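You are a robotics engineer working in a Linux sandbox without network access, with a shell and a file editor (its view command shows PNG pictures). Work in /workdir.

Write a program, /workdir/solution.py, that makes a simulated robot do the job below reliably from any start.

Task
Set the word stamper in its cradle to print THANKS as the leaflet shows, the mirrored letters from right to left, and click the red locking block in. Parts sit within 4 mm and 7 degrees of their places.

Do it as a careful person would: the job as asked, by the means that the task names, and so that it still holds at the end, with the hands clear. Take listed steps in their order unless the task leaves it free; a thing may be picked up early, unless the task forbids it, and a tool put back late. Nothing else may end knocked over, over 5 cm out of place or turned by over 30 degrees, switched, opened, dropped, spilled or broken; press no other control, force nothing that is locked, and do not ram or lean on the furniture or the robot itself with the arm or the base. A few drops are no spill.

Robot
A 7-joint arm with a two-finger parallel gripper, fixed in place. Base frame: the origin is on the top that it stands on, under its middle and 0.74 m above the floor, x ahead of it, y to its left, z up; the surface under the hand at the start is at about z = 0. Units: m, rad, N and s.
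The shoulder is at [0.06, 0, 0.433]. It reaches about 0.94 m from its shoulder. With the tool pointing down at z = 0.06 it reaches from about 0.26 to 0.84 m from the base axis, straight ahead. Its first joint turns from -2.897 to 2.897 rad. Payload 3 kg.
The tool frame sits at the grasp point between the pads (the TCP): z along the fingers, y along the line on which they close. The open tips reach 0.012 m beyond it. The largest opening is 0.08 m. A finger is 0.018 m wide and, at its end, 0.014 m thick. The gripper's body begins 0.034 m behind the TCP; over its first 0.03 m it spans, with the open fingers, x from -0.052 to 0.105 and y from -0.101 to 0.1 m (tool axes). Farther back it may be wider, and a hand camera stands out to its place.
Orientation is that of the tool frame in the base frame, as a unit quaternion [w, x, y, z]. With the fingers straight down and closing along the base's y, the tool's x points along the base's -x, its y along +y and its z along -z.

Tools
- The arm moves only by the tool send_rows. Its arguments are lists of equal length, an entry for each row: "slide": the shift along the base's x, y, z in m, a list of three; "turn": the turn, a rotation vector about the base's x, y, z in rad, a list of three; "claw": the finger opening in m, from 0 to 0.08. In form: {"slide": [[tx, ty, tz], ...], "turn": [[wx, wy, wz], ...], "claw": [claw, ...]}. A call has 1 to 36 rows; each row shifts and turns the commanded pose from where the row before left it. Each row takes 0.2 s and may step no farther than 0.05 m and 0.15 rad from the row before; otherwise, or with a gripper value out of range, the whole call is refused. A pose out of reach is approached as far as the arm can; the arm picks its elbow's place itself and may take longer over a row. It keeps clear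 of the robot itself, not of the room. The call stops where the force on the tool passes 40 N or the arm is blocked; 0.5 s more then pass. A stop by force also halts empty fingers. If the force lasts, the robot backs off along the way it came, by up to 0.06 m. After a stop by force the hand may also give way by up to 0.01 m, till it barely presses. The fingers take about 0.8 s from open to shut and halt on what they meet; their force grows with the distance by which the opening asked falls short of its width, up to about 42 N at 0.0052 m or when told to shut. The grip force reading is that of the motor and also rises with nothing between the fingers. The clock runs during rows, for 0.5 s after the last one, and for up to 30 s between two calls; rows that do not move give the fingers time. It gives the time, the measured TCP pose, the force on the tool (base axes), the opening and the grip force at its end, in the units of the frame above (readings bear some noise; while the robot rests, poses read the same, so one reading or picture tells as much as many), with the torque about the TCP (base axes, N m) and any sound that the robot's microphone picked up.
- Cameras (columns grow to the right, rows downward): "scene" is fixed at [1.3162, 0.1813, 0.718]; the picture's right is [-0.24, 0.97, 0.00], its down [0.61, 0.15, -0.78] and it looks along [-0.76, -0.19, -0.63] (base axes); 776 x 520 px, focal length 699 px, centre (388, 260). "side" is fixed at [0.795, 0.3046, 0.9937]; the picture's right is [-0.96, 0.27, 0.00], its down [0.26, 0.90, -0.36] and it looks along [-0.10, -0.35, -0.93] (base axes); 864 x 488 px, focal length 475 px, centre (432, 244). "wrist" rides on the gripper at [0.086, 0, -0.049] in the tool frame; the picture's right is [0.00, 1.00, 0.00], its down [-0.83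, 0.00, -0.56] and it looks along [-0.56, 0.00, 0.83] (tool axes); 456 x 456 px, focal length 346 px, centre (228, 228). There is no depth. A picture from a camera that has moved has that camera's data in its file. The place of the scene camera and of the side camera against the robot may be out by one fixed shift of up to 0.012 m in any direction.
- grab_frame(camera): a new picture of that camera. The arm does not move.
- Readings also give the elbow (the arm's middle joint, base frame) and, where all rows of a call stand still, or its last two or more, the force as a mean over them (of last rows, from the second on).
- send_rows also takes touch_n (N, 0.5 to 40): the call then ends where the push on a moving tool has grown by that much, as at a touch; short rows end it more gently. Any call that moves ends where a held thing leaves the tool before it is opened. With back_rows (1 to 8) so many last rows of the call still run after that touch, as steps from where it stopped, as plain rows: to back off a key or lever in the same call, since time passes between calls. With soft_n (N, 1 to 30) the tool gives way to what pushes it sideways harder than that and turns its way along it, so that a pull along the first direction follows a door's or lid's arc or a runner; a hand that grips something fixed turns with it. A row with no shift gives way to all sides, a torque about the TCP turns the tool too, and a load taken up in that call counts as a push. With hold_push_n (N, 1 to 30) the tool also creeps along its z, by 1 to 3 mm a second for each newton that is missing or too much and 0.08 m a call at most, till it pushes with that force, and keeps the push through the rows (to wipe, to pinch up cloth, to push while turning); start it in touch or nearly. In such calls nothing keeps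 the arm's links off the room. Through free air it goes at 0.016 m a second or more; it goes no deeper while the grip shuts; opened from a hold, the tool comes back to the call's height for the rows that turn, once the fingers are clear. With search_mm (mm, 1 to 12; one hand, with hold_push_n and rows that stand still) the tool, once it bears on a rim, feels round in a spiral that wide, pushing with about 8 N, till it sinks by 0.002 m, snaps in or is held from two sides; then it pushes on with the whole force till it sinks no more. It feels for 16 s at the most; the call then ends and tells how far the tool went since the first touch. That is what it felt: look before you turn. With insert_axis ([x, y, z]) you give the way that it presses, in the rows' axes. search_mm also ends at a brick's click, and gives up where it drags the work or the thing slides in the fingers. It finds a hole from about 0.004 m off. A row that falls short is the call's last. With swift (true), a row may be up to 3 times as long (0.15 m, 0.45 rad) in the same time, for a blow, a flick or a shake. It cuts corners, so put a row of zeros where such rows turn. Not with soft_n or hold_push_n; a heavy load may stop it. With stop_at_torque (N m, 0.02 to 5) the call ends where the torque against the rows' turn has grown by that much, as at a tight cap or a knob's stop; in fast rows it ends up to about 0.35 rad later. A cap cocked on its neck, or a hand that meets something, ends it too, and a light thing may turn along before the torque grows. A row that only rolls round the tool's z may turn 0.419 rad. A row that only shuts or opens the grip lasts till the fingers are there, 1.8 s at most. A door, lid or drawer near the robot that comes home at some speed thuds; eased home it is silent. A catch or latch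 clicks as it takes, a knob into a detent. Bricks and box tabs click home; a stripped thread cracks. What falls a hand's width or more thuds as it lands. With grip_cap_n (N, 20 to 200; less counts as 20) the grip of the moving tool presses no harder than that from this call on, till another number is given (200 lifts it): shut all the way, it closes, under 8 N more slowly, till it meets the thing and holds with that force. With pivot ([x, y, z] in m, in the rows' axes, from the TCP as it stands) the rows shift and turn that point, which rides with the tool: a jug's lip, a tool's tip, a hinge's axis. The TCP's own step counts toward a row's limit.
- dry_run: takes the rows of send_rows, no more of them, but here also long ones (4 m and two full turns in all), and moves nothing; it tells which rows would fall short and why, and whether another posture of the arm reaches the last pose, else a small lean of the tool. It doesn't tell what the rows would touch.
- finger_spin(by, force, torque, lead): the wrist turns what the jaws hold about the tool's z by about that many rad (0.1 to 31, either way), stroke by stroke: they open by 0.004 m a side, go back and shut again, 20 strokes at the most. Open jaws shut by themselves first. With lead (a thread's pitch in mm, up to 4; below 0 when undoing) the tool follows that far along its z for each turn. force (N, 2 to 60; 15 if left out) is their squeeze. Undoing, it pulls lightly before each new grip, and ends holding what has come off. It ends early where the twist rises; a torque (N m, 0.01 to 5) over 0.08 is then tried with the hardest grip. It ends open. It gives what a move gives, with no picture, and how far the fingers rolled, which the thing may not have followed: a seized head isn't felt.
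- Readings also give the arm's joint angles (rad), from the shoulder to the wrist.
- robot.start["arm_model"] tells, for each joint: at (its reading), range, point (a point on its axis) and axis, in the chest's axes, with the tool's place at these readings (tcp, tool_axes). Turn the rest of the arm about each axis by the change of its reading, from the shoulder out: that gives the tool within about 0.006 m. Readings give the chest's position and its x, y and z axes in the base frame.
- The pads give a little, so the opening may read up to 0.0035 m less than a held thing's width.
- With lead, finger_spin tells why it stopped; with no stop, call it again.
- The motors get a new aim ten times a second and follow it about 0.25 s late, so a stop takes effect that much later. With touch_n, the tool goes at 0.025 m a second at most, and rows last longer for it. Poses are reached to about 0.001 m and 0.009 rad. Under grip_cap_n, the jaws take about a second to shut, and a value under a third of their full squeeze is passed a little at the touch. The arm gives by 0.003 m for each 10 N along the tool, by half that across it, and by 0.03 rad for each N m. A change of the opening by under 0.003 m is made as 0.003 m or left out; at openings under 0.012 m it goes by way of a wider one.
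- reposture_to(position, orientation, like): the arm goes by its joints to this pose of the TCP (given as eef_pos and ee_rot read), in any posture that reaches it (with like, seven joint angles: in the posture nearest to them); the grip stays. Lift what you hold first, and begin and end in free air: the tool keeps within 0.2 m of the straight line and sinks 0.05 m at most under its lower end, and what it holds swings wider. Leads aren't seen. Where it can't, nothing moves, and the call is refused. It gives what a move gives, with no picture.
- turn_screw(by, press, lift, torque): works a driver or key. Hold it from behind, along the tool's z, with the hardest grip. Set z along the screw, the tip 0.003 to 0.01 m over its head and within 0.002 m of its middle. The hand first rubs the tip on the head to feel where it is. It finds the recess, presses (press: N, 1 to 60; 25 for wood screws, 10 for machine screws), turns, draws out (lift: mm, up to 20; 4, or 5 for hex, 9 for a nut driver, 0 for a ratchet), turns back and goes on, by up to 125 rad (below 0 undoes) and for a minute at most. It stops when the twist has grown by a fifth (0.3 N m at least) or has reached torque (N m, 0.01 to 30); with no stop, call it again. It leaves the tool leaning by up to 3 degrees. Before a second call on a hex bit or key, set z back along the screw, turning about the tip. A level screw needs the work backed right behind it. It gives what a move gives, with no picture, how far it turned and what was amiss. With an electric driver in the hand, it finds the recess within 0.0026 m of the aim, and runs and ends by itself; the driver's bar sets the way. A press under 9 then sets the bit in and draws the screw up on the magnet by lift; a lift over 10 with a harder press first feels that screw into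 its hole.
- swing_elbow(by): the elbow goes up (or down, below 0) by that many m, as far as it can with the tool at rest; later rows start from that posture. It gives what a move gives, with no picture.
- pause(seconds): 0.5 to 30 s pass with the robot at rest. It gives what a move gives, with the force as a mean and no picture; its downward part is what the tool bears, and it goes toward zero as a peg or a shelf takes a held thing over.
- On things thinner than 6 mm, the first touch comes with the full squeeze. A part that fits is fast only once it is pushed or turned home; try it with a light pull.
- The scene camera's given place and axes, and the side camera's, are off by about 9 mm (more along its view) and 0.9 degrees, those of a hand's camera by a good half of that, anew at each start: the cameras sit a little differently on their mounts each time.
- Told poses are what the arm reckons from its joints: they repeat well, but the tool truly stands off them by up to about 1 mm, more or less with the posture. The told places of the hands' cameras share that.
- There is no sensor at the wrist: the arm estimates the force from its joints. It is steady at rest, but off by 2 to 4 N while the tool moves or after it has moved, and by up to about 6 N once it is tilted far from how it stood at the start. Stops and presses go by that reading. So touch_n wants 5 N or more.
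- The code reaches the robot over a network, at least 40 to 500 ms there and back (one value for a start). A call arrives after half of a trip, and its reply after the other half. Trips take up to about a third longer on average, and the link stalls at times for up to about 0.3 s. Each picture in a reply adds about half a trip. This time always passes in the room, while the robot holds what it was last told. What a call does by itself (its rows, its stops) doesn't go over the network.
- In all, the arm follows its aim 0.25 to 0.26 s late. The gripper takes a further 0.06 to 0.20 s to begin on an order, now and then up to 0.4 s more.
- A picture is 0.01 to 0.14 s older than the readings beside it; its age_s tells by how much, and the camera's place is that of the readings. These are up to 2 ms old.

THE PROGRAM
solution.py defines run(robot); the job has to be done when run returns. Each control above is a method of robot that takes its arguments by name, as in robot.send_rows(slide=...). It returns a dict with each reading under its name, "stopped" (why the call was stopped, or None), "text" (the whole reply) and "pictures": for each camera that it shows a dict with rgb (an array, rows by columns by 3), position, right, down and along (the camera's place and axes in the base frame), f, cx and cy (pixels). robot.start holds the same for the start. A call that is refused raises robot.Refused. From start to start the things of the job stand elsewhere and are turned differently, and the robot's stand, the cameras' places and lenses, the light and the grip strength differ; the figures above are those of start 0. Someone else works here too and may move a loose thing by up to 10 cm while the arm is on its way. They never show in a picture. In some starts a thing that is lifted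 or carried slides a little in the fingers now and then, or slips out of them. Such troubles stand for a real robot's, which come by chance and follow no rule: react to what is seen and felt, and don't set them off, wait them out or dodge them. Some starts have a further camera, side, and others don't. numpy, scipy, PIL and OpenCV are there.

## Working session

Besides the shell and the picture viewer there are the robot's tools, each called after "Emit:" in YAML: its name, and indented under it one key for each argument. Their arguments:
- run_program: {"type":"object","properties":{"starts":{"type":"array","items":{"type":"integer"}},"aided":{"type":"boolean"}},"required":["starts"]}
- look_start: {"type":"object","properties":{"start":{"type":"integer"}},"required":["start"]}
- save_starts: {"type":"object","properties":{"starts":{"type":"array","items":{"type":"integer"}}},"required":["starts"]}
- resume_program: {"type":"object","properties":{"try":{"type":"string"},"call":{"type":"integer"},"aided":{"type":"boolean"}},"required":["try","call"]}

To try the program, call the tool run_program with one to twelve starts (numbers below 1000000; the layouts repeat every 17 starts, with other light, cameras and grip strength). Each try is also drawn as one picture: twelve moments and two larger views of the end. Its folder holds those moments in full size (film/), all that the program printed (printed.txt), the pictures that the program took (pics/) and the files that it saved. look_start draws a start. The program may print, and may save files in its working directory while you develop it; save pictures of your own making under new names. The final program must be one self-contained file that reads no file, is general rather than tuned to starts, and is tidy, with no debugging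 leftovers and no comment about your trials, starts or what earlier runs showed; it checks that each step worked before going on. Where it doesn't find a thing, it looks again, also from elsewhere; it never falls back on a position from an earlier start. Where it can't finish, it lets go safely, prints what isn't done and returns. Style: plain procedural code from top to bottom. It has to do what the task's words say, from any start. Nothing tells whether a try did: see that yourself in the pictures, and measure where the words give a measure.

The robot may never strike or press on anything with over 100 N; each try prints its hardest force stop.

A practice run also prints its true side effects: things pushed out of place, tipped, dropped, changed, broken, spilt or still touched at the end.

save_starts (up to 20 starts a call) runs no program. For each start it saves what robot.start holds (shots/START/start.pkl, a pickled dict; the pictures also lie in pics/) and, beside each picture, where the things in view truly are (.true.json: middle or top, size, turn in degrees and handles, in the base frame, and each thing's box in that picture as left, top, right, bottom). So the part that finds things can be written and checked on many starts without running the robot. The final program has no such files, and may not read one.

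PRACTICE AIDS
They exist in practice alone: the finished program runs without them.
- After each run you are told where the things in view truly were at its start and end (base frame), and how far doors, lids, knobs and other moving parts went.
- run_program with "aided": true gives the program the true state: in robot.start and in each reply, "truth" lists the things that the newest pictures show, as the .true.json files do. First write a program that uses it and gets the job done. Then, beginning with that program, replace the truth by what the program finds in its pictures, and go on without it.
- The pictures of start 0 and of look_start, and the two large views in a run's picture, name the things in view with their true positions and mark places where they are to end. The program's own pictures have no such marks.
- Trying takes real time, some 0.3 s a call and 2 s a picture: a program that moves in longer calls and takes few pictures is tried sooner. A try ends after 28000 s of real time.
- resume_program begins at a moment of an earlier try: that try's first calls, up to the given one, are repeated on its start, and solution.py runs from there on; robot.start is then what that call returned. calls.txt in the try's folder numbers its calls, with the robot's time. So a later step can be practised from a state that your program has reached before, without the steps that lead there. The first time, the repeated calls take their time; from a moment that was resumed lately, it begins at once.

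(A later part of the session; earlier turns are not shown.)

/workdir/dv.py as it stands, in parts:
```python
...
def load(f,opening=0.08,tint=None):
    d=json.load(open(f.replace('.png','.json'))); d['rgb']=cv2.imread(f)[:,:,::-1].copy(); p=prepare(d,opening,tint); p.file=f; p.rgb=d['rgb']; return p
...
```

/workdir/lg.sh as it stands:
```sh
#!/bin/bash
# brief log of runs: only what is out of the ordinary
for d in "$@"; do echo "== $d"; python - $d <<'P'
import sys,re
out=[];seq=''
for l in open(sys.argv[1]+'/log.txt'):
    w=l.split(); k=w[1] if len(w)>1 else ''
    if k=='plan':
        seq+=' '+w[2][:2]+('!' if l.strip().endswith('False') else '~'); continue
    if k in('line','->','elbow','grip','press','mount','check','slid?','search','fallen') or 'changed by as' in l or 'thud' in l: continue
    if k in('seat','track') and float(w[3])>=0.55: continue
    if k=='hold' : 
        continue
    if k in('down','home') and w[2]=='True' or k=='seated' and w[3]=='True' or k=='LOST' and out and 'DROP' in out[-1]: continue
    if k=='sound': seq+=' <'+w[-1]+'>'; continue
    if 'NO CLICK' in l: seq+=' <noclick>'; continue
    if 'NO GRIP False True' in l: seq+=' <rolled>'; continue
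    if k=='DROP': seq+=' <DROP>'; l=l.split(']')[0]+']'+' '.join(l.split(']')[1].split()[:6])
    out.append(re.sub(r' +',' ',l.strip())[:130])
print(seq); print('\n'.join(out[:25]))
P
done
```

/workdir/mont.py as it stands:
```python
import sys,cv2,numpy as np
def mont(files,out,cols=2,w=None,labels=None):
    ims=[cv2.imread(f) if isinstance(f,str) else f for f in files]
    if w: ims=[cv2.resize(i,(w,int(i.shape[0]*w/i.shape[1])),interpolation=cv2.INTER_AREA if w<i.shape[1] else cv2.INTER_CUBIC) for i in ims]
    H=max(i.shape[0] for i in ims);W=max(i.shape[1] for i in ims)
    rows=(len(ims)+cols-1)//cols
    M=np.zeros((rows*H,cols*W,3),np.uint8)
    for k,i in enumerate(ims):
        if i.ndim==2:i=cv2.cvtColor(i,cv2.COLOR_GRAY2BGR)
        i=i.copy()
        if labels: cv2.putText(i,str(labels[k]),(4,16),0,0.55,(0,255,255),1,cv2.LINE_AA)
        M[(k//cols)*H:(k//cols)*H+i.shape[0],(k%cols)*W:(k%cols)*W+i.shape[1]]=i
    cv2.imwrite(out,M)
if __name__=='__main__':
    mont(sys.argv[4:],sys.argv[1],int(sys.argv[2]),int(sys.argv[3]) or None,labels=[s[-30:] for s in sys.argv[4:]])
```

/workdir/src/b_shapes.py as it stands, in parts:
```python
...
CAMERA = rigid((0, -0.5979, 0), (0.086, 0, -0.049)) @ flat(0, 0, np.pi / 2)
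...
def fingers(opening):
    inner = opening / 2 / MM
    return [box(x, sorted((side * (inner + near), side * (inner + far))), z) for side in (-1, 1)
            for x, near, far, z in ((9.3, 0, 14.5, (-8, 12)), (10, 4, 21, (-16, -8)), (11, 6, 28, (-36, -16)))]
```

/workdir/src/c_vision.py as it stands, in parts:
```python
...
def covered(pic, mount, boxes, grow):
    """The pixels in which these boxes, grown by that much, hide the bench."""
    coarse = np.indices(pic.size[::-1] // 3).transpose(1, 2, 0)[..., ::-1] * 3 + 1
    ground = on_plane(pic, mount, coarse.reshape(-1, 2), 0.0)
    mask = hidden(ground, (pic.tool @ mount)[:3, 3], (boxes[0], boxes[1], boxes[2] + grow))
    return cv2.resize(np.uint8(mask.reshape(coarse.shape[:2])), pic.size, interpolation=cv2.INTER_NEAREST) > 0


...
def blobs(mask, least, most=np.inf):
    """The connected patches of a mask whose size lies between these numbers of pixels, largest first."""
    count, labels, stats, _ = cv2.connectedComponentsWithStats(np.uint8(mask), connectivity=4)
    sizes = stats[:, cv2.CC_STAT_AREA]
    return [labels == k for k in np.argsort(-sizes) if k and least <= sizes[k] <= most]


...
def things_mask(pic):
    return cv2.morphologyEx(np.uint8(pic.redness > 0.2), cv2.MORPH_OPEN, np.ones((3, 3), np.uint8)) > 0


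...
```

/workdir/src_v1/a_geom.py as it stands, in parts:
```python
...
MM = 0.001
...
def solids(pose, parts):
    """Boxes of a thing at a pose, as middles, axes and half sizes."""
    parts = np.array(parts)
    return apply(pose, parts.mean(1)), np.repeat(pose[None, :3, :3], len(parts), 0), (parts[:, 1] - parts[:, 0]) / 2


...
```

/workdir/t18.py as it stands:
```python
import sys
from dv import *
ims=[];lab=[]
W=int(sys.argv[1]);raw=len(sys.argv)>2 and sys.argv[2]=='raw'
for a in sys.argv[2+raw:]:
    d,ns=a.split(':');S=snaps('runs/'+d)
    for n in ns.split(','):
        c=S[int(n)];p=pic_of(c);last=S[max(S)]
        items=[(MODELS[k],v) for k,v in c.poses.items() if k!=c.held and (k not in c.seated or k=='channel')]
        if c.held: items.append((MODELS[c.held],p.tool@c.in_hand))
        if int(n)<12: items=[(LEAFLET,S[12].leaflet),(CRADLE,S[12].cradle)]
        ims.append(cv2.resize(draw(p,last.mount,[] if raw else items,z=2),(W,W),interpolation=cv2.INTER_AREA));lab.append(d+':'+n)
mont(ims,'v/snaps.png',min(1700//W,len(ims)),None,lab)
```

View /workdir/start0/pics/000_scene.png

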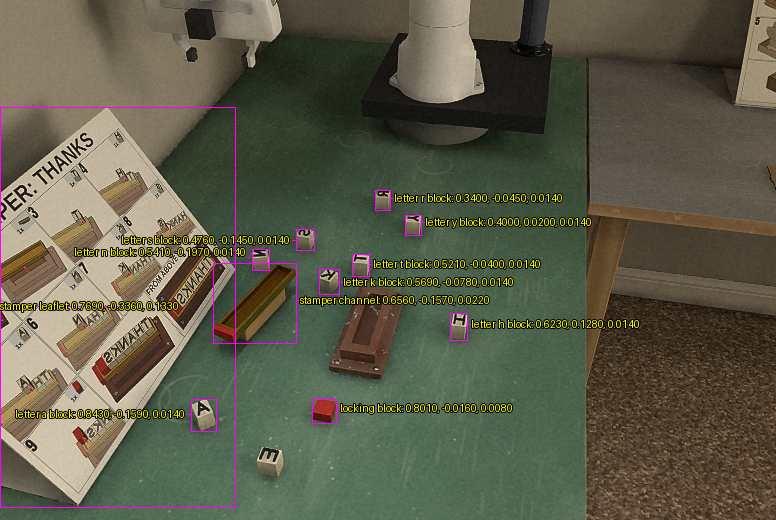

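```bash
cd /workdir; cat runs/013_start1/log.txt | cut -c1-190 | head -230
```

```text
[3] elbow [1.049, 0.815, -0.445, 1.614, 0.298, 1.396, -0.194] 15.5
[3]    -> [0.976, 0.792, -0.356, 1.616, 0.236, 1.382, -0.154] 16.5 [-0.1 -0.2 -0.3 -0.1 -0.   0. ] None
[4] elbow [0.997, 0.365, -0.374, 2.452, 0.379, 0.374, -0.278] 19.5
[4]    -> [0.997, 0.365, -0.375, 2.45, 0.379, 0.375, -0.278] 20.3 [-0.5 -0.3  0.2 -0.2  0.2 -0. ] None
[11] mount [  2.6   1.9 -10.5   0.4  -0.   -0.5] cradle [ 456.3  323.    -0.1    0.2   -0.1 -134.9] 11 0.23939232523142442
[11] plan channel [ 0.8   0.75  0.04  0.    0.   -0.37] 0.046799999999999994 False
[12]    line [-0.4 -0.7 -0.  -0.1  0.1 -0.2]
[13] track channel 0.8 [ 0.  -0.1  0.3  0.   0.  -0. ]
[13] track channel 0.78 [ 0.1  0.   0.  -0.   0.   0. ]
[13] grip channel 0.0328 29.0 [-0.9, -0.8, 1.0] [ 0.6  0.1 -0.4  0.2 -0.2 -0.2]
[15] hold channel 0.89 [ 0.  0.  0.  0.  0. -0.]
[15] seat cradle 0.64 [ 0.6 -0.1 -0.   0.  -0.   0. ]
[15]    line [ 0.3 -0.3  0.8  0.3 -0.1 -0.1]
[16] hold channel 0.88 [ 0.  0.  0. -0.  0. -0.]
[16] seat cradle 0.75 [-0.1 -0.1 -0.1  0.   0.  -0.1]
[16]    line [ 0.4 -0.1  0.2  0.2 -0.1 -0.2]
[16] down True [ 0.1 -0.4  2.9 -0.2 -0.1  0.2] [1.3, 0.9, -1.4]
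[16] home True [-0.1 -0.5  0.7 -0.2  0.   0.2] [-0.1, -0.1, 0.8]
[17] seat channel 0.79 [ 0.   0.1 -0.1  0.2 -0.  -0.1]
[17]    seated channel True [-0.1 -0.4  0.5 -0.   0.   0.1]
[17] plan T [ 0.37  0.47  0.02  0.09  0.15 -0.54] 0.0252 [ 0.98  0.59  0.02 -0.    0.17  0.  ]
[17] elbow [0.803, 0.639, -0.398, 2.241, 0.677, 0.55, 0.014] 79.2
[17]    -> [0.677, 0.611, -0.284, 2.253, 0.55, 0.508, 0.099] 80.2 [-0.2  0.5  0.   0.1 -0.1  0.1] None
[18]    line [-0.5  0.   0.1  0.2 -0.1  0.2]
[19] track T 0.92 [-0.1  0.1  0.1  0.   0.   0.2]
[19] track T 0.94 [ 0.  -0.4  0.7  0.   0.   0.1]
[19] grip T 0.02 29.0 [0.3, 0.5, 1.9] [ 0.3  0.1  0.4 -0.2  0.   0.2]
[21] hold T 0.8 [ 0.  0. -0.  0. -0. -0.]
[21] short stopped in row 6: the force on the tool changed by as much as was aske [ 0.1  0.4 -1.7  0.1 -0.  -0. ] [0.3, 0.5, 1.4] [1.066, 0.939, -0.079, 1.772, 0.117, 0.609, -0.072]
[21] plan T [ 0.99  0.59  0.02 -0.    0.   -1.57] 0.0382 False
[22]    line [ 0.3 -0.6 -0.6  0.2 -0.1 -0. ]
[23] track T 0.9 [ 0.7 -0.1  0.1  0.   0.  -0.2]
[23] track T 0.89 [-0.8  0.   0.6  0.   0.   0. ]
[23] grip T 0.0234 28.8 [0.8, 0.8, 1.6] [ 0.3 -0.6 -0.4  0.2 -0.1 -0.3]
[24] elbow [0.11, 0.525, 0.426, 2.442, -0.798, 0.293, -2.667] 125.8
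[24]    -> [0.3, 0.485, 0.267, 2.468, -0.569, 0.232, -2.829] 126.8 [ 0.   0.2 -0.1  0.   0.2  0.2] None
[25] hold T 0.74 [ 0.  -0.1 -0.   0.  -0.  -0. ]
[25]    slid? 0.74 [ 0.1 -0.1 -0.1  0.  -0.1 -0. ]
[25] seat channel 0.7 [ 0.3  0.1 -0.3  0.1 -0.   0.2]
[25]    line [ 0.5  0.7 -0.5 -0.2 -0.3  0. ]
[25]    line [-0.4 -0.1 -0.3 -0.2 -0.3  0. ]
[26] hold T 0.75 [ 0.1 -0.1 -0.1  0.  -0.  -0. ]
[26]    slid? 0.75 [ 0.3 -0.1 -0.2  0.  -0.2 -0. ]
[26] seat channel 0.76 [-0.   0.2  0.1 -0.   0.  -0.2]
[26]    line [-0.1  0.2  0.8 -0.   0.2 -0.1]
[26] down True [-2.5  0.1  2.   0.   0.2  0. ] [0.7, 0.3, 1.9]
[26] home True [-0.6  0.3  0.9 -0.1  0.2  0. ] [1.2, 1.5, 4.1]
[27] seat channel 0.68 [-0.6  0.1 -0.4  0.  -0.   0.4]
[27]    check T 0.93 T 0.87
[27]    seated T True [-1.5 -0.   1.3  0.3 -0.5  0.1]
[27] plan H [ 0.46  0.44  0.02  0.    0.   -0.62] 0.0322 False
[28]    line [ 0.4 -0.1  0.2  0.3 -0.1  0.3]
[29] track H 0.8 [0.6 0.2 0.1 0.  0.  0.3]
[29] track H 0.88 [-1.2 -0.   1.1  0.   0.   0.1]
[29] grip H 0.0234 29.7 [0.1, 0.2, 1.3] [-0.4 -0.2  0.3 -0.1  0.2  0.1]
[31] hold H 0.87 [-0.  -0.1  0.   0.   0.  -0. ]
[31] seat channel 0.71 [-0.  -0.   0.3 -0.   0.  -0.1]
[31]    line [-0.  -0.1  0.1  0.   0.1 -0.1]
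[32] hold H 0.9 [ 0.  -0.1  0.   0.   0.  -0. ]
[32] seat channel 0.77 [ 0.   0.2  0.3 -0.   0.  -0.1]
[32]    line [ 0.2 -0.2 -0.1 -0.1  0.  -0.2]
[32] down True [-2.8 -0.3  2.7 -0.   0.1  0.2] [-0.3, 0.7, 2.0]
[32] home True [-0.6 -0.2  1.   0.   0.2  0.2] [0.9, 1.6, 4.2]
[33] seat channel 0.68 [ 0.1  0.1 -0.5  0.1 -0.   0.3]
[33]    check H 0.84 H 0.84
[33]    seated H True [-2.4 -0.1  1.1  0.2 -0.9 -0. ]
[33] plan A [ 0.56  0.74  0.02 -0.    0.    2.76] 0.0382 False
[34]    line [-0.6 -0.   0.4 -0.   0.  -0.1]
[35] track A 0.89 [ 0.2  0.3  0.1 -0.  -0.  -0.3]
[35] track A 0.89 [-0.4 -0.1  0.4 -0.  -0.   0.1]
[35] grip A 0.0234 29.0 [0.1, 0.9, 1.1] [-0.1 -0.1  0.1 -0.   0.   0.1]
[37] hold A 0.89 [ 0.1  0.   0.  -0.  -0.   0. ]
[37] seat channel 0.74 [ 0.8 -0.1  0.2 -0.   0.  -0.1]
[37]    line [-0.  -0.2  0.1 -0.   0.2  0. ]
[38] hold A 0.88 [ 0.2 -0.  -0.  -0.  -0.   0. ]
[38] seat channel 0.76 [ 0.1  0.3  0.2 -0.   0.   0. ]
[38]    line [-0.7  0.2  0.  -0.   0.2  0. ]
[38]    line [ 0.3 -0.5 -0.1 -0.1  0.1  0. ]
[38]    line [ 0.5  0.   0.1 -0.1 -0.3 -0.1]
[38] down True [-2.3  0.1  2.8  0.1 -0.3  0.1] [-0.2, 0.4, 0.4]
[38] home True [-0.9  0.5  0.3 -0.2 -0.3  0.1] [-1.7, 0.0, 4.3]
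[39] seat channel 0.71 [ 2.5  0.2 -0.4  0.  -0.   0.3]
[39]    check A 0.89 A 0.9
[39]    seated A True [-3.3 -0.1  0.4  0.1 -0.7  0.1]
[39] plan N [0.32 0.43 0.02 0.   0.   0.49] 0.0382 False
[40]    line [ 0.5  0.4  0.5 -0.   0.1  0.1]
[41] track N 0.82 [-0.3  0.2  0.1 -0.  -0.  -0.1]
[41] track N 0.88 [-0.5  0.   1.1 -0.  -0.   0.3]
[41] grip N 0.0234 28.9 [-0.3, 0.3, 2.0] [ 0.  -0.5  0.3 -0.   0.1 -0.1]
[42] elbow [0.251, 0.593, 0.354, 2.272, -0.602, 0.358, -2.82] 233.4
[42]    -> [0.424, 0.56, 0.208, 2.292, -0.382, 0.312, -2.974] 234.5 [-0.1 -0.1 -0.1 -0.1  0.1  0.2] None
[43] hold N 0.89 [-0.1 -0.1  0.1  0.  -0.  -0. ]
[43] seat channel 0.72 [-2.4  0.3  0.3 -0.   0.  -0. ]
[43]    line [ 0.3 -0.1  0.6  0.2 -0.1  0. ]
[44] hold N 0.88 [ 0. -0. -0. -0. -0.  0.]
[44] seat channel 0.73 [-0.3 -0.  -0.1 -0.  -0.  -0. ]
[44]    line [ 0.2  0.2  0.4  0.2 -0.   0. ]
[44] down True [-3.1 -0.1  2.7  0.1  0.1 -0. ] [-0.2, 1.7, 1.6]
[44] home True [-0.9  0.2  1.3  0.2  0.1 -0. ] [-0.1, 0.2, 5.1]
[45] seat channel 0.74 [-0.4  0.  -0.2  0.  -0.  -0.3]
[45]    check N 0.94 N 0.85
[45]    seated N True [-2.4  0.2  0.7  0.1 -0.6  0.2]
[45] plan K [0.86 0.3  0.02 0.   0.   1.93] 0.0382 False
[46]    line [ 0.6 -0.  -0.2 -0.1 -0.1  0.2]
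[47] track K 0.83 [ 0.1  0.   0.  -0.  -0.   0.3]
[47] track K 0.9 [-0.4  0.   0.5 -0.  -0.  -0.1]
[47] grip K 0.0234 28.3 [0.0, 1.0, 1.0] [ 0.3 -0.4  0.1  0.4 -0.2 -0. ]
[49] hold K 0.77 [ 0. -0.  0. -0.  0.  0.]
[49]    slid? 0.77 [ 0.  -0.  -0.  -0.   0.1  0. ]
[49] seat channel 0.82 [ 0.4  0.1  0.2 -0.   0.   0.1]
[49]    line [-0.4 -0.1  0.2 -0.   0.2 -0.3]
[50] hold K 0.76 [ 0.1 -0.  -0.  -0.  -0.   0. ]
[50]    slid? 0.76 [ 0.3 -0.  -0.2 -0.  -0.1  0. ]
[50] seat channel 0.79 [ 0.2 -0.2  0.2  0.   0.  -0.1]
[50]    line [-0.   0.3 -0.  -0.1  0.1  0.1]
[50] down True [-2.4 -0.   1.9  0.1  0.1 -0.1] [-0.3, 0.4, 2.0]
[50] home True [-0.5 -0.1  0.4  0.   0.1 -0.1] [0.9, 0.2, 4.3]
[51] seat channel 0.83 [-0.3  0.  -0.3  0.  -0.   0. ]
[51]    check K 0.94 K 0.88
[51]    seated K True [-1.3  0.2  1.  -0.1 -1.   0.2]
[51] plan S [0.54 0.33 0.02 0.   0.   0.16] 0.0382 False
[52]    line [-0.1  0.1  0.3 -0.  -0.   0.1]
[53] track S 0.91 [ 0.2 -0.   0.2 -0.  -0.   0.3]
[53] track S 0.96 [-1.   0.1  1.1 -0.  -0.   0.1]
[53] grip S 0.0234 29.4 [0.6, 0.8, 2.6] [-0.2  0.5  0.5 -0.   0.1  0.1]
[55] hold S 0.84 [-0.  -0.1  0.   0.  -0.  -0. ]
[55] seat channel 0.85 [ 0.2  0.2  0.  -0.  -0.   0.1]
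[55]    line [-0.6 -0.4 -0.  -0.1  0.   0.3]
[55]    line [-0.2  0.6  0.2 -0.  -0.1 -0.2]
[55]    line [-0.2  0.6  0.1 -0.  -0.1 -0.2]
[55]    line [ 0.2 -0.8 -0.  -0.  -0.1 -0.2]
[55]    line [ 0.2 -0.8 -0.  -0.  -0.1 -0.2]
[56] hold S 0.87 [ 0.  -0.1 -0.  -0.  -0.  -0. ]
[56] seat channel 0.84 [ 0.2 -0.2  0.  -0.   0.  -0.2]
[56]    line [-0.   0.5  0.1  0.1  0.4  0.2]
[56]    line [-0.3  0.5  0.5  0.2 -0.1  0.2]
[56]    line [-0.2  0.4  0.4  0.3 -0.1  0.2]
[56] down True [-2.4 -0.3  2.8  0.1  0.1  0.3] [0.0, 0.2, 1.2]
[56] home True [-0.5 -0.5  1.3  0.1  0.1  0.3] [-0.7, 1.1, 4.1]
[57] seat channel 0.91 [-0.4 -0.1 -0.1  0.  -0.   0. ]
[57]    check S 0.95 S 0.81
[57]    seated S True [-1.9 -0.1  1.1  0.1 -0.6  0.4]
[57] plan lock [ 0.54  0.61  0.02 -0.    0.    2.25] 0.0376 [ 0.98  0.59  0.02  0.   -0.    0.  ]
[58]    line [ 0.  -0.  -0.1  0.   0.1  0.1]
[59] track lock 0.88 [ 0.1  0.5 -0.6  0.1  0.  -0. ]
[59] track lock 0.8 [-0.6 -0.7  0.2  0.1  0.  -0. ]
[59] grip lock 0.0223 29.3 [-0.6, -0.7, 0.8] [-0.8  0.   0.2  0.   0.1  0. ]
[61] hold lock 0.7 [-0.2 -0.   0.2 -0.   0.  -0. ]
[61]    slid? 0.78 [ 0.1  0.  -0.3 -0.   2.8  0. ]
[61] plan lock [ 1.    0.59  0.02 -0.84  0.01  1.56] 0.0376 [0.98 0.61 0.02 0.   0.56 3.14]
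[61] elbow [1.78, 1.065, -0.559, 1.723, -0.365, 0.84, -0.86] 352.3
[61]    -> [1.367, 0.949, -0.101, 1.682, -0.857, 1.026, -0.602] 353.7 [ 0.4  0.  -0.   0.1 -0.1  0.1] None
[62]    line [ 0.4  0.4 -0.6 -0.1 -0.2  0.3]
[63] track lock 0.75 [ 0.  -0.1 -0.5  0.7 -0.   0. ]
[63] track lock 0.77 [-0.2  0.   0.2 -0.2 -0.   0. ]
[63] grip lock 0.0231 29.2 [0.0, 2.0, 1.9] [-0.1 -0.3 -0.1  0.3 -0.1 -0.1]
[64] elbow [0.651, 1.171, 0.463, 1.29, -0.442, 1.354, -2.92] 366.7
[64]    -> [0.96, 1.098, 0.033, 1.306, -0.033, 1.295, -3.122] 368.1 [-0.2  0.2  0.6 -0.   0.   0.1] None
[65] hold lock 0.72 [ 0.  -0.2 -0.1  0.   0.  -0. ]
[65]    slid? 0.72 [ 0.  -0.2 -0.1  0.   1.  -0. ]
[65] plan lock [ 0.98  0.59  0.02 -0.    0.   -0.  ] 0.0376 False
[65] elbow [1.503, 0.82, -0.485, 1.95, 0.719, 0.548, -0.469] 386.0
[65]    -> [1.269, 0.749, -0.257, 1.979, 0.405, 0.459, -0.272] 387.2 [-0.1  0.1 -0.1 -0.1 -0.1 -0.1] None
[66]    line [ 0.6 -0.   0.  -0.2 -0.1 -0.2]
[67] track lock 0.78 [ 0.   0.1  0.1 -0.  -0.  -0.1]
[67] track lock 0.84 [-0.6 -0.   0.8 -0.  -0.  -0.2]
[67] grip lock 0.0232 28.9 [0.0, -0.7, 2.0] [-0.1  0.1  0.6 -0.2  0.1  0.2]
[69] hold lock 0.82 [ 0.1 -0.1 -0.1 -0.   0.   0. ]
[69] seat channel 0.91 [ 0.2  0.1 -0.2 -0.  -0.  -0.1]
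[69]    line [ 0.   0.1 -0.3  0.2 -0.1  0.2]
[70] hold lock 0.81 [ 0.2 -0.1 -0.1 -0.   0.   0. ]
[70] seat channel 0.91 [ 0.3 -0.   0.1 -0.   0.   0. ]
[70]    line [ 0.4 -0.2  0.2 -0.1  0.  -0.3]
[70] down True [ 0.6 -0.2  2.5  0.  -0.1  0.3] [0.3, 0.3, 0.9]
[70] home True [ 0.4 -0.3  1.   0.  -0.1  0.3] [-0.6, -0.3, 3.0]
[70] press [ 0.3  0.   0.1  0.  -0.1  0.1] [-1.7, -0.7, 7.4]
[70] press [ 0.4  0.   0.1 -0.1 -0.2  0.1] [-2.6, -2.0, 9.8]
[70] press [ 0.4 -0.1  0.1 -0.  -0.   0.2] [-0.8, -1.6, 13.2]
[70] press [ 0.6 -0.1  0.1 -0.1 -0.   0.1] [-1.6, -2.1, 15.4]
[70] press [ 1.4  0.   0.4 -0.   0.1  0.2] [-1.2, -0.9, 18.3]
[70] press [ 1.3  0.   0.3 -0.   0.4  0.1] [0.1, 0.0, 20.1]
[70] press [ 1.8  0.1  0.6 -0.1  0.5  0. ] [0.1, 1.5, 23.3]
[70] press [ 1.6  0.   0.5 -0.1  0.7  0.2] [1.5, 1.5, 25.2]
[70] press [ 1.3 -0.1  0.5 -0.1  0.9  0. ] [3.5, 2.2, 28.3]
[70] press [ 1.1  0.   0.5 -0.1  1.1  0. ] [3.7, 3.6, 30.1]
[70] press [ 1.6  0.   0.8 -0.1  1.1  0. ] [3.8, 3.7, 33.6]
[71] hold lock 0.9 [-0.4  0.  -0.4 -0.  -0.   0. ]
[71] short stopped in row 6: the force on the tool changed by as much as was aske [-0.1  0.4 -1.9 -0.  -0.2 -0.1] [1.2, 0.5, 2.0] [1.197, 0.904, -0.175, 1.915, 0.405, 0.358, -0.281]
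[71] NO CLICK
[71] plan lock [ 1.    0.59  0.02 -0.84  0.01  1.56] 0.03 [0.98 0.61 0.02 0.   0.56 3.14]
[71] elbow [1.709, 1.021, -0.48, 1.719, -0.471, 0.873, -0.799] 449.1
[71]    -> [1.456, 0.951, -0.201, 1.693, -0.766, 0.988, -0.644] 450.3 [ 0.6 -0.3 -0.4 -0.1  0.   0.2] None
[72]    line [ 0.6 -0.8  0.1  0.   0.   0.2]
[73] track lock 0.86 [-0.2 -0.5 -0.   0.   0.  -0.5]
[73] track lock 0.88 [ 0.1  0.  -0.5  0.   0.   0.4]
[73] grip lock 0.0153 28.9 [0.4, 1.3, 1.9] [ 0.1 -0.6 -0.2 -0.4  0.2 -0. ]
[74] elbow [0.71, 1.159, 0.386, 1.269, -0.363, 1.346, -2.96] 463.4
[74]    -> [0.791, 1.134, 0.271, 1.272, -0.251, 1.328, -3.012] 464.4 [-0.2 -0.5 -0.   0.   0.1 -0. ] None
[75] hold lock 0.61 [ 0.  -0.2 -0.1 -0.   0.  -0. ]
[75]    slid? 0.65 [ 2.9  0.  -3.2 -0.  -2.2  0. ]
[75] short stopped in row 6: the force on the tool changed by as much as was aske [-0.6 -0.4 -1.5  0.1 -0.1  0.1] [0.3, 0.3, 2.1] [0.801, 1.216, 0.264, 1.197, -0.262, 1.326, -3.016]
[75] plan lock [0.98 0.6  0.02 0.   0.   1.57] 0.0376 [ 0.98  0.59  0.02  0.   -0.   -0.  ]
[76]    line [-0.3 -0.9  0.1 -0.1  0.  -0.1]
[77] track lock 0.86 [ 0.8  0.1  0.5 -0.  -0.1  0. ]
[77] track lock 0.77 [-0.6 -0.4 -0.2  0.   0.4  0. ]
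[77] grip lock 0.0227 29.4 [1.1, 0.6, 1.8] [-0.4 -0.2 -0.8  0.  -0.   0.1]
[79] hold lock 0.75 [-0.1  0.   0.1 -0.  -0.   0. ]
[79]    slid? 0.78 [-0.9  0.   0.3 -0.   3.5  0. ]
[79] plan lock [ 1.    0.59  0.02 -0.84  0.01  1.56] 0.03 [0.98 0.61 0.02 0.   0.56 3.14]
[79] elbow [1.751, 1.042, -0.527, 1.726, -0.415, 0.852, -0.833] 504.4
[79]    -> [1.552, 0.97, -0.311, 1.707, -0.667, 0.935, -0.695] 505.6 [ 0.8 -0.3  0.7  0.1 -0.   0.1] None
[80]    line [ 0.6 -0.2 -0.5  0.1 -0.   0.2]
[81] track lock 0.82 [-0.   0.  -0.1  0.   0.1 -0. ]
[81] track lock 0.9 [ 0.   0.7 -0.  -0.   0.  -0. ]
[81] grip lock 0.0153 29.1 [0.5, 1.6, 2.4] [ 0.  -0.2 -0.7  0.1  0.1  0.1]
[83] hold lock 0.57 [-0.  -0.2 -0.  -0.   0.  -0. ]
[83]    slid? 0.67 [ 3.3 -0.  -3.4 -0.  -7.1  0. ]
[83] plan lock [0.98 0.6  0.02 0.   0.   1.57] 0.0376 False
[84]    line [-0.1  0.2 -0.2  0.1 -0.   0.1]
[85] track lock 0.87 [ 0.5  0.4  0.1 -0.  -0.   0.2]
[85] track lock 0.83 [-0.6 -0.1  0.4  0.  -0.  -0.6]
[85] grip lock 0.0232 28.9 [0.8, 0.2, 1.2] [ 0.2  0.2  0.2  0.1 -0.   0.2]
[87] hold lock 0.74 [ 0.  -0.2 -0.  -0.  -0.  -0. ]
[87]    slid? 0.75 [ 0.6 -0.1 -0.4 -0.  -0.6 -0. ]
[87] seat channel 0.91 [-0.4 -0.3 -0.1  0.  -0.   0.3]
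[87]    line [-0.2 -0.4 -0.1 -0.1  0.   0. ]
[88] hold lock 0.73 [ 0.  -0.2  0.  -0.  -0.   0. ]
[88]    slid? 0.73 [ 0.2 -0.2 -0.  -0.  -0.1  0. ]
[88] seat channel 0.93 [ 0.5 -0.2  0.1 -0.   0.   0. ]
[88]    line [ 0.1  0.4 -0.2 -0.  -0.1 -0.4]
```

```bash
cd /workdir; ./lg.sh runs/013_start{4,7,9,10}; cat t17.py; diff <(sed -n '/^def measure_hold/,/^def measure_seat/p' src_v1/f_job.py) /dev/null | head -60
```

```text
== runs/013_start4
 ch! T! H! A! N~ N! K~ K! S~ S! lo~ <rolled> lo~ lo~ lo! <noclick> lo~ lo~ <rolled> lo! <rolled> lo~ <DROP> lo! <rolled> lo~ lo! <DROP> lo~ lo! <rolled> lo~ lo! <noclick> lo~ lo~ <rolled> lo! <rolled> lo~ lo! <DROP> lo~ lo! <snap>
[35] NOT SEATED A
[92]DROP lock [647.5 115. 90.2 142.1
[102]DROP lock [ 682. 43.8 115.2
[117] short [ 4.6 0.8 -8.3 -0.1 0.3 -0.1] [2.3, 2.1, 12.9] [-0.325, 0.885, 0.271, 1.693, -0.374, 0.611, -2.988]
[117] short [-5.9 -0.6 7.9 0. -0.2 0.1] [3.6, 1.0, 6.5] [-0.323, 0.901, 0.262, 1.717, -0.384, 0.578, -2.974]
[134]DROP lock [ 636.4 113.5 114.8
[146] seated A False [ 0.3 0. 0.3 0. 0.1 -0. ]
[146] seated N False [ 0. 0. 0.3 -0.1 0. -0.1]
[146] seated K False [ 0. 0.1 0.6 -0. 0.1 0. ]
[146] seated S False [-0.8 -0. 0. -0. -0.2 -0.2]
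[146] FINAL [np.False_, np.True_, np.True_, False, np.False_, False, False, np.True_] 1059.3
== runs/013_start7
 ch! T~ T! H~ H! A! N~ N! K! S! lo~ <rolled> lo~ lo~ lo! lo! lo! lo! <noclick> lo~ lo~ lo~ lo! lo! lo! lo! lo! lo! lo! lo! lo! lo! lo! lo! lo! lo! lo! lo! lo! lo! lo! lo!
[80] down False [ 1. -0.2 10.4 0.1 0.1 0.2] [-1.2, -0.6, 2.2]
[82] down False [ 0.7 -0.1 10.4 -0.1 -0. 0. ] [-2.5, 1.1, 2.3]
[84] down False [-0. -0.3 10.3 -0.1 -0.1 0.2] [0.3, 0.3, 3.6]
[86] down False [ 1.5 0.4 10. -0.2 -0. -0.1] [1.0, -0.4, 2.4]
[88] down False [-1.1 0.2 10.4 -0.1 -0. 0.1] [0.0, 0.5, 2.8]
[94] down False [ 0.4 0.4 10.7 0.2 -0.1 0.1] [0.6, 0.9, 3.9]
[96] down False [ 0.6 -0. 10.5 0.2 0. 0.2] [-0.9, -0.8, 2.7]
[98] down False [-0.6 0.4 9.9 -0.2 -0.1 0.2] [-0.2, 1.9, 1.6]
[100] down False [ 1.2 0.2 10.4 0. -0.4 0.1] [0.4, 0.1, 1.5]
[102] down False [-1.5 0.1 10.7 0.1 0.1 -0.1] [-0.7, -0.4, 4.1]
[108] down False [ 0.1 -0. 10.3 -0.1 -0. -0.3] [0.5, 0.7, 1.2]
[110] down False [ 0.5 -0.2 10.4 -0.1 -0. -0.2] [0.7, 1.7, 3.1]
[112] down False [-0.6 0.5 9.9 -0.1 -0. -0.2] [0.3, 0.8, 4.2]
[114] down False [ 1.3 -0.4 8.1 0.3 -0.1 -0.1] [-0.8, -0.1, 3.8]
[121] short [-47.7 7.5 1. -0. 0.2 -0.5] [2.5, 1.5, 2.0] [-0.997, 1.389, 0.204, 0.574, -0.22, 1.192, -3.245]
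[121] short [-44.4 7.6 -0.6 -0.1 0.1 -0.4] [0.0, 0.5, 2.7] [-0.97, 1.435, 0.148, 0.482, -0.161, 1.232, -3.264]
[121] short [-45.7 7.8 0.5 -0.1 0.1 -0.4] [0.2, 0.6, 2.6] [-0.97, 1.436, 0.148, 0.482, -0.161, 1.232, -3.264]
[121] short [-44.1 6.2 0.8 -0. 0.2 -0.5] [1.2, 1.3, 1.3] [-0.97, 1.435, 0.148, 0.483, -0.161, 1.23, -3.264]
[121] short [-44. 7.1 0.3 -0. 0.2 -0.4] [1.4, 1.5, 1.2] [-0.97, 1.435, 0.148, 0.483, -0.161, 1.23, -3.264]
[122] short [-282.4 44.8 28.8 -0.1 -0. 0.6] [1.8, 1.1, 0.4] [-0.97, 1.435, 0.148, 0.483, -0.161, 1.23, -3.255]
[122] short [-282.2 45.8 29. -0. 0. 0.4] [1.6, 1.4, 0.4] [-0.97, 1.435, 0.148, 0.483, -0.161, 1.23, -3.255]
[122] short [-281.9 44.9 28.4 -0. 0. 0.6] [0.6, 2.2, 1.7] [-0.969, 1.436, 0.148, 0.48, -0.159, 1.232, -3.255]
[122] short [-281.8 45.8 28.7 -0. 0. 0.5] [0.7, 2.3, 1.9] [-0.969, 1.436, 0.148, 0.48, -0.159, 1.232, -3.255]
[122] short [-281.9 45.8 28.7 -0. 0. 0.5] [0.7, 2.1, 1.8] [-0.969, 1.436, 0.148, 0.48, -0.159, 1.232, -3.255]
[122] short [-667.2 93.1 55.7 0.2 0.3 -0.1] [0.8, 1.0, 1.2] [-1.41, 0.469, -0.532, 3.026, -0.682, -0.38, -3.608]
== runs/013_start9
 ch! T! H! A~ A! N! K! S! lo~ lo~ lo! <snap>
[69] down False [-0.7 0.4 3.4 -0.1 0.2 -0.1] [-1.3, -0.6, -0.7]
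[69] home False [-0.7 0.3 2.2 -0.1 0.4 -0.1] [-2.7, -0.6, 1.1]
[71] seated H False [ 1.7 -0.4 0.6 0.5 0.6 -0.1]
[71] FINAL [np.True_, np.True_, False, np.True_, np.True_, np.True_, np.True_, np.True_] 419.8
== runs/013_start10


import sys
from dv import *
for d in sys.argv[1:]:
    S=snaps('runs/'+d)
    for n,c in S.items():
        if not c.held or not c.truth: continue
        t=[t for t in c.truth if tname(t['name'])==c.held]
        if not t: continue
        t=t[0];p=pic_of(c);pose=p.tool@c.in_hand
        mid=apply(pose,(0,0,.0015) if c.held in GLYPHS else (-.004,0,.022) if c.held=='channel' else (0,0,0))
        e=p.tool[:3,:3].T@(np.array(t['centre'])-mid)*1000
        print(d,n,c.held,'true-believed (tool mm)',e.round(1),'tilt true',t['tilt'],'believed',round(np.degrees(np.arccos(pose[2,2])),1),'z',round(p.tool[2,3],3))
1,19d0
< def measure_hold(cell, pic):
<     """Finds how the held thing lies between the fingers. Gives False where its edges aren't found."""
<     model, axes = MODELS[cell.held], pic.tool[:3, :3]
<     firm = np.array([0.6 * MM, 0.7 * MM, 0.6 * MM, 0.005, 0.002, 0.005])
<     loose = np.array([5 * MM, 0.7 * MM, 5 * MM, 0.005, 0.1, 0.005])
<     pose, found = refine([pic], cell.mount, model, pic.tool @ cell.in_hand, (4, 3, 2, 2), firm, axes)
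<     dbg('hold', cell.held, round(found, 2), v6(inv(pic.tool) @ pose @ inv(cell.in_hand)))
<     if found < 0.72:
<         guesses = [pic.tool @ rigid((0, pitch, 0), (x * MM, 0, z * MM)) @ cell.in_hand
<                    for x, z, pitch in itertools.product((-3, 0, 3), (0, 3, 6), (-0.15, 0, 0.15))]
<         slid = best_of(refine([pic], cell.mount, model, guess, (6, 4, 3, 2, 2), loose, axes) for guess in guesses)
<         dbg('   slid?', round(slid[1], 2), v6(inv(pic.tool) @ slid[0] @ inv(cell.in_hand)))
<         pose, found = slid if slid[1] > found + 0.12 else (pose, found)
<     if found > 0.4:
<         cell.in_hand = inv(pic.tool) @ pose
<     return found > 0.4
< 
< 
< def measure_seat(cell, pic, name):
```

```bash
cd /workdir; python t18.py 420 013_start9:1,2,3 013_start10:1,2,3 013_start7:1,2; ls runs/*/pics | grep -c wrist
```

```text
2684Traceback (most recent call last):
  File "/workdir/t18.py", line 11, in <module>
    if int(n)<12: items=[(LEAFLET,S[12].leaflet),(CRADLE,S[12].cradle)]
                                  ~^^^^
KeyError: 12
```

View /workdir/v/snaps.png

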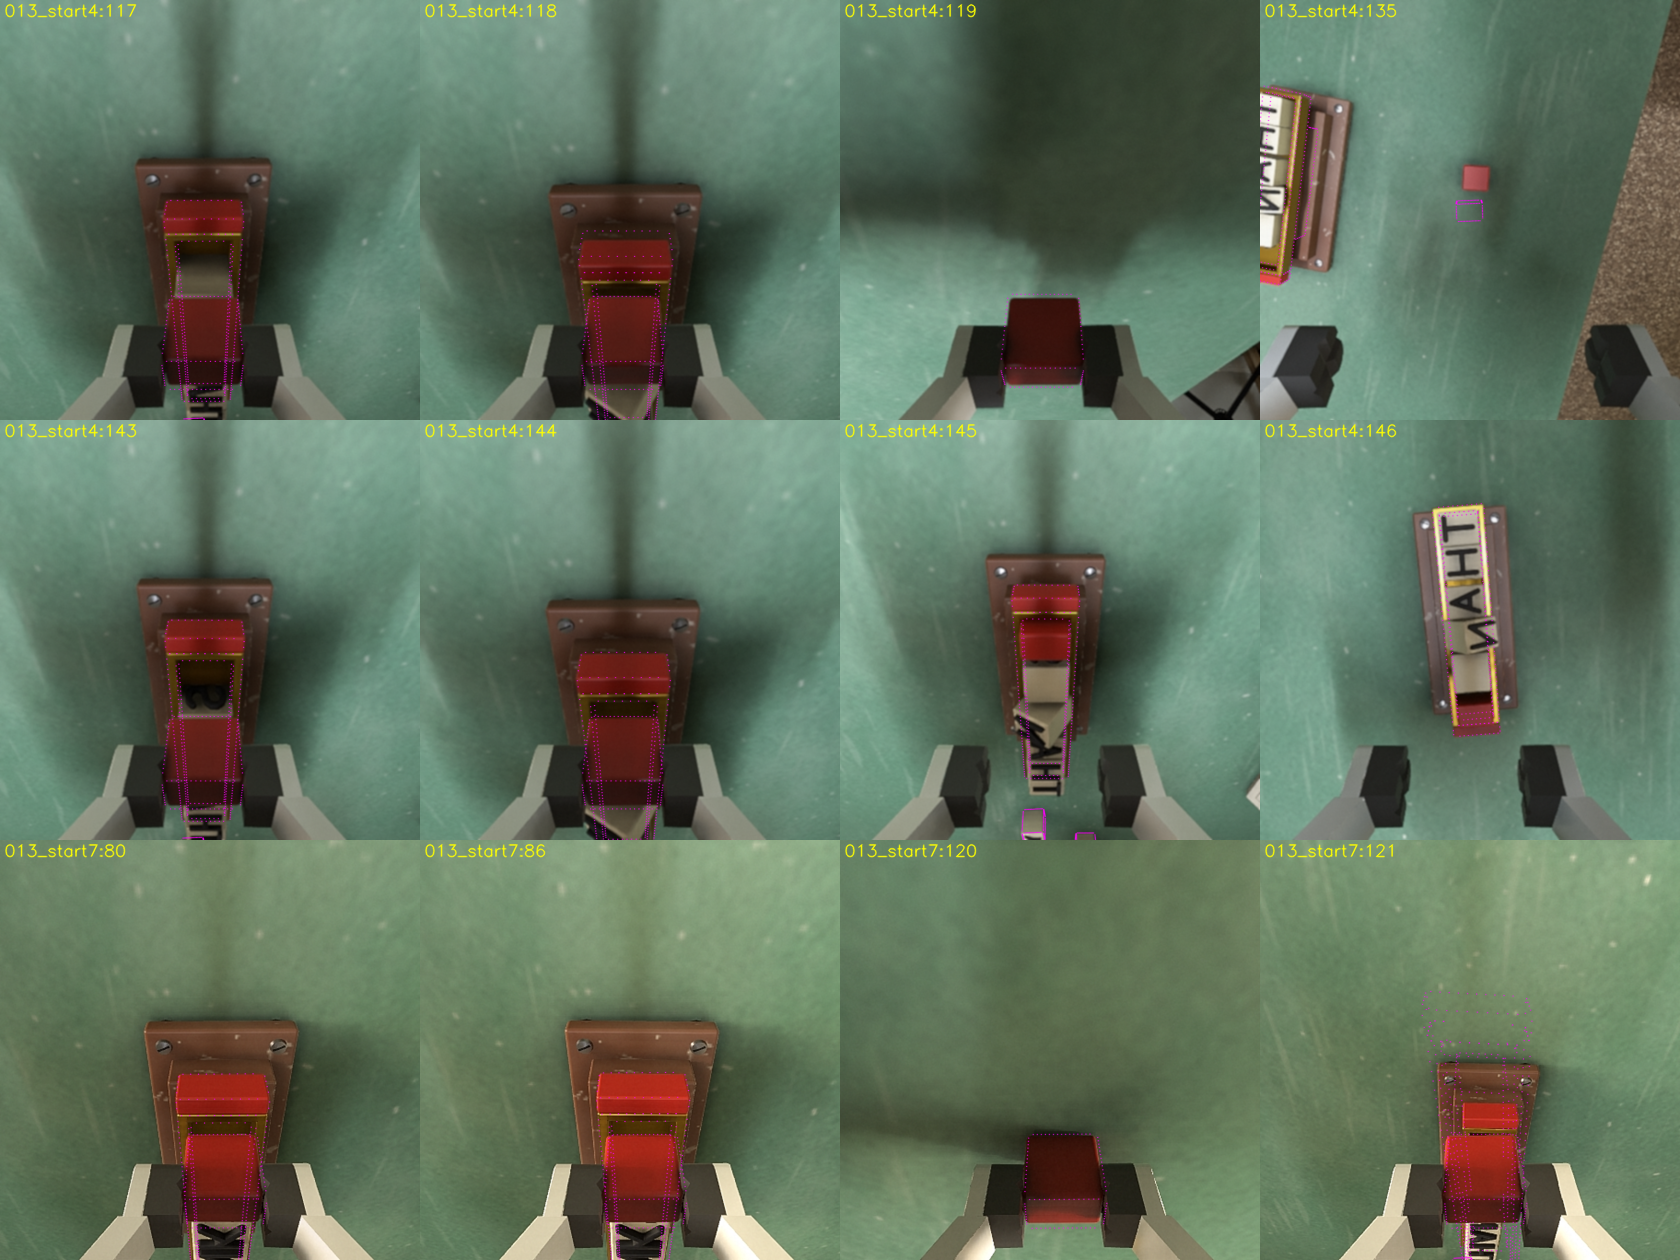

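```bash
cd /workdir; sed -i 's/items=\[(LEAFLET,S\[12\].leaflet),(CRADLE,S\[12\].cradle)\]/items=[(LEAFLET,S[min(12,max(S))].leaflet),(CRADLE,S[min(12,max(S))].cradle)]/' t18.py; python t18.py 400 013_start9:1,2,3 013_start10:1,2,3 013_start7:1,2
```

```text
(no output)
```

View /workdir/v/snaps.png

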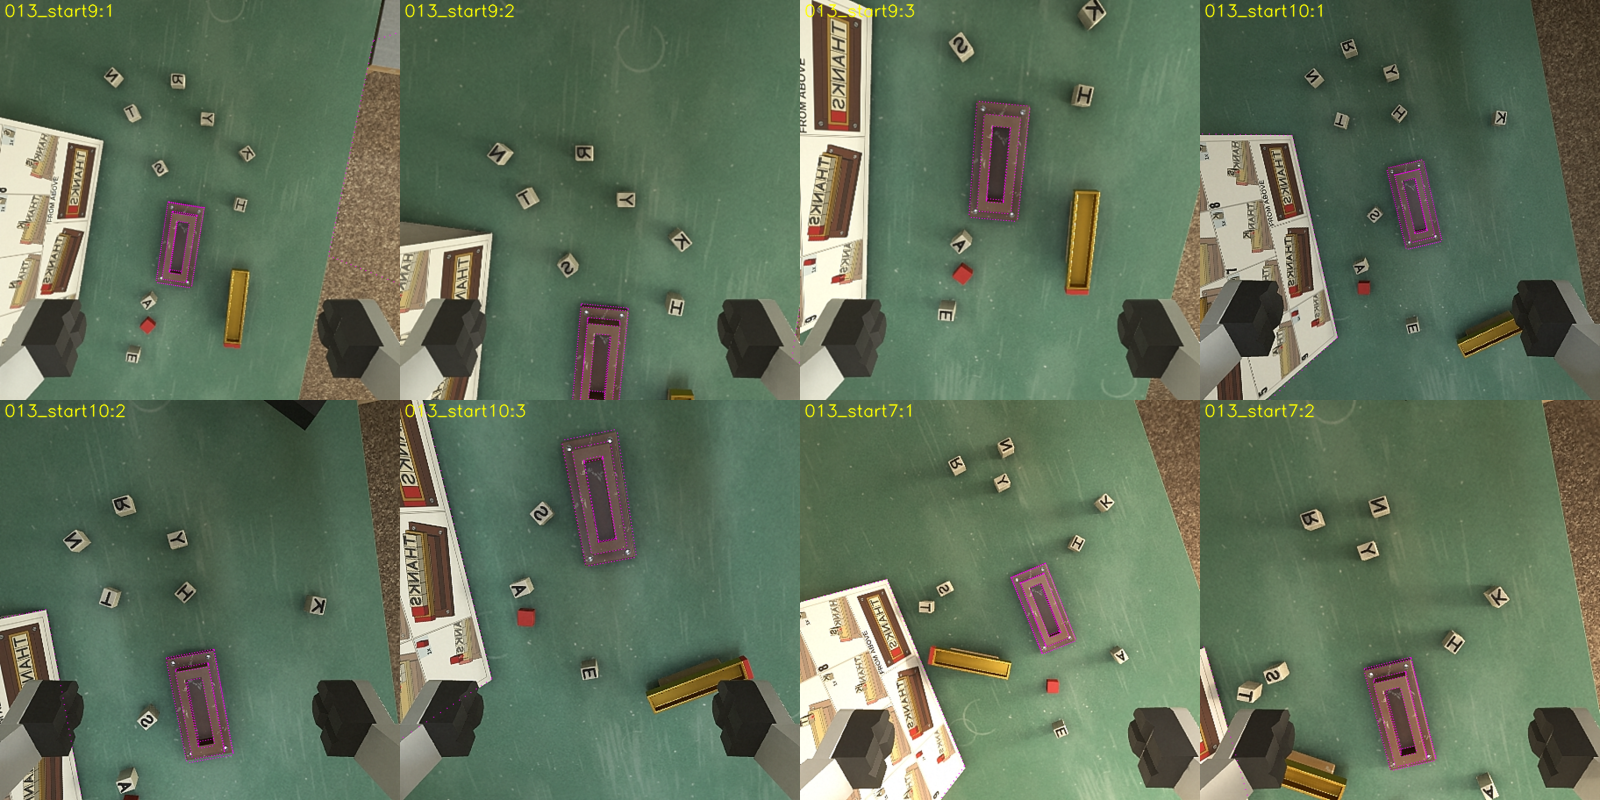

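```bash
cd /workdir; cat > t21.py <<'E'
from dv import *
for d in sorted(glob.glob('runs/0*')):
    F=sorted(glob.glob(d+'/pics/*wrist.png'),key=lambda f:int(f.split('/')[-1].split('_')[0]))[1:4]
    if len(F)<3 or '012' in d: continue
    p=load(F[0]); bench=p.redness<0.2; b=np.median(p.grey[bench])
    paper = things_mask(p) & ~covered(p, CAMERA, solids(p.tool, fingers(p.opening)), 9 * MM)
    s=d[5:]+f' bench {b:.0f}: '
    for q in blobs(paper,1500):
        s+=f"| n{q.sum()} g{(np.percentile(p.grey[q],[30,50,80])/b).round(2)} r{np.median(p.redness[q]):.2f} y{np.median(p.yellowness[q]):.2f} "
    print(s)
E
python t21.py
```

```text
003_start3 bench 90: | n4046 g[0.4  0.44 0.51] r0.32 y0.12 | n2680 g[0.36 0.43 0.45] r0.34 y0.12 | n1864 g[0.39 0.4  0.54] r0.32 y0.11 | n1583 g[0.46 0.53 0.66] r0.26 y0.55 
004_start3 bench 70: | n5824 g[0.88 0.96 1.13] r1.19 y-0.09 | n5540 g[2.62 2.69 2.73] r0.30 y-0.07 | n2222 g[1.03 1.15 1.47] r0.33 y0.09 
006_start13 bench 74: | n13269 g[0.84 0.91 1.05] r0.45 y0.08 | n6224 g[1.14 1.85 2.59] r0.31 y-0.08 | n3937 g[0.82 0.96 1.15] r0.44 y-0.12 
006_start2 bench 89: | n27955 g[1.34 1.96 2.21] r0.33 y-0.06 | n4812 g[0.91 1.02 1.18] r0.45 y0.06 | n4143 g[0.97 1.03 1.19] r0.41 y-0.11 
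006_start8 bench 116: | n26378 g[0.73 0.81 0.94] r0.45 y0.11 | n13007 g[1.01 1.32 1.94] r0.32 y-0.03 | n4011 g[0.99 1.04 1.16] r0.41 y-0.11 | n2175 g[0.91 1.16 1.4 ] r0.45 y0.69 
009_start2 bench 90: | n31435 g[1.33 1.94 2.19] r0.33 y-0.07 | n4762 g[0.85 0.98 1.16] r0.46 y0.06 | n4290 g[0.95 1.01 1.16] r0.41 y-0.12 
010_start2 bench 89: | n31516 g[1.33 1.94 2.19] r0.33 y-0.07 | n4666 g[0.85 0.98 1.15] r0.46 y0.06 | n4290 g[0.95 1.01 1.16] r0.41 y-0.12 
011_start0 bench 103: | n9035 g[0.91 1.02 1.19] r0.45 y0.06 | n8955 g[1.39 2.05 2.31] r0.26 y-0.10 | n4090 g[0.98 1.05 1.23] r0.42 y-0.11 | n2157 g[1.09 1.21 1.4 ] r0.48 y0.75 
011_start3 bench 74: | n19728 g[1.36 2.05 2.35] r0.32 y-0.05 | n9961 g[0.93 1.05 1.2 ] r0.43 y0.05 | n4294 g[0.77 0.85 0.99] r0.43 y-0.11 | n2208 g[0.97 1.05 1.17] r0.51 y0.75 
011_start4 bench 106: | n17896 g[1.31 1.74 2.02] r0.31 y-0.08 | n10581 g[0.67 0.85 0.99] r0.44 y0.06 | n4030 g[1.15 1.19 1.31] r0.41 y-0.12 | n2209 g[1.12 1.24 1.36] r0.49 y0.77 
013_start1 bench 107: | n20111 g[1.32 1.87 2.21] r0.29 y-0.05 | n12900 g[0.85 0.94 1.09] r0.45 y0.09 | n4117 g[0.89 0.97 1.14] r0.42 y-0.13 | n2099 g[1.07 1.32 1.42] r0.46 y0.71 
013_start10 bench 76: | n18349 g[1.5  2.34 2.51] r0.31 y-0.07 | n15238 g[0.74 0.83 0.98] r0.44 y0.08 | n4072 g[0.91 1.   1.15] r0.42 y-0.13 
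013_start4 bench 106: | n17838 g[1.31 1.74 2.02] r0.31 y-0.08 | n10713 g[0.67 0.85 0.99] r0.44 y0.06 | n4028 g[1.15 1.2  1.31] r0.41 y-0.12 | n2203 g[1.12 1.24 1.36] r0.49 y0.77 
013_start5 bench 97: | n17586 g[0.79 0.98 1.15] r0.45 y0.03 | n17456 g[1.03 1.32 1.79] r0.32 y-0.07 | n4113 g[0.85 0.91 0.99] r0.41 y-0.11 | n2217 g[0.92 1.16 1.24] r0.49 y0.75 
013_start7 bench 109: | n15025 g[1.56 2.18 2.3 ] r0.25 y-0.15 | n8139 g[0.78 0.86 1.03] r0.43 y0.03 | n4131 g[0.82 0.96 1.15] r0.43 y-0.12 | n2329 g[0.83 1.   1.34] r0.48 y0.67 
013_start9 bench 91: | n15509 g[1.54 2.31 2.49] r0.29 y-0.12 | n14614 g[1.1  1.22 1.46] r0.42 y0.01 | n3953 g[0.75 0.86 1.04] r0.46 y-0.12 | n2019 g[0.99 1.08 1.22] r0.50 y0.75 
```

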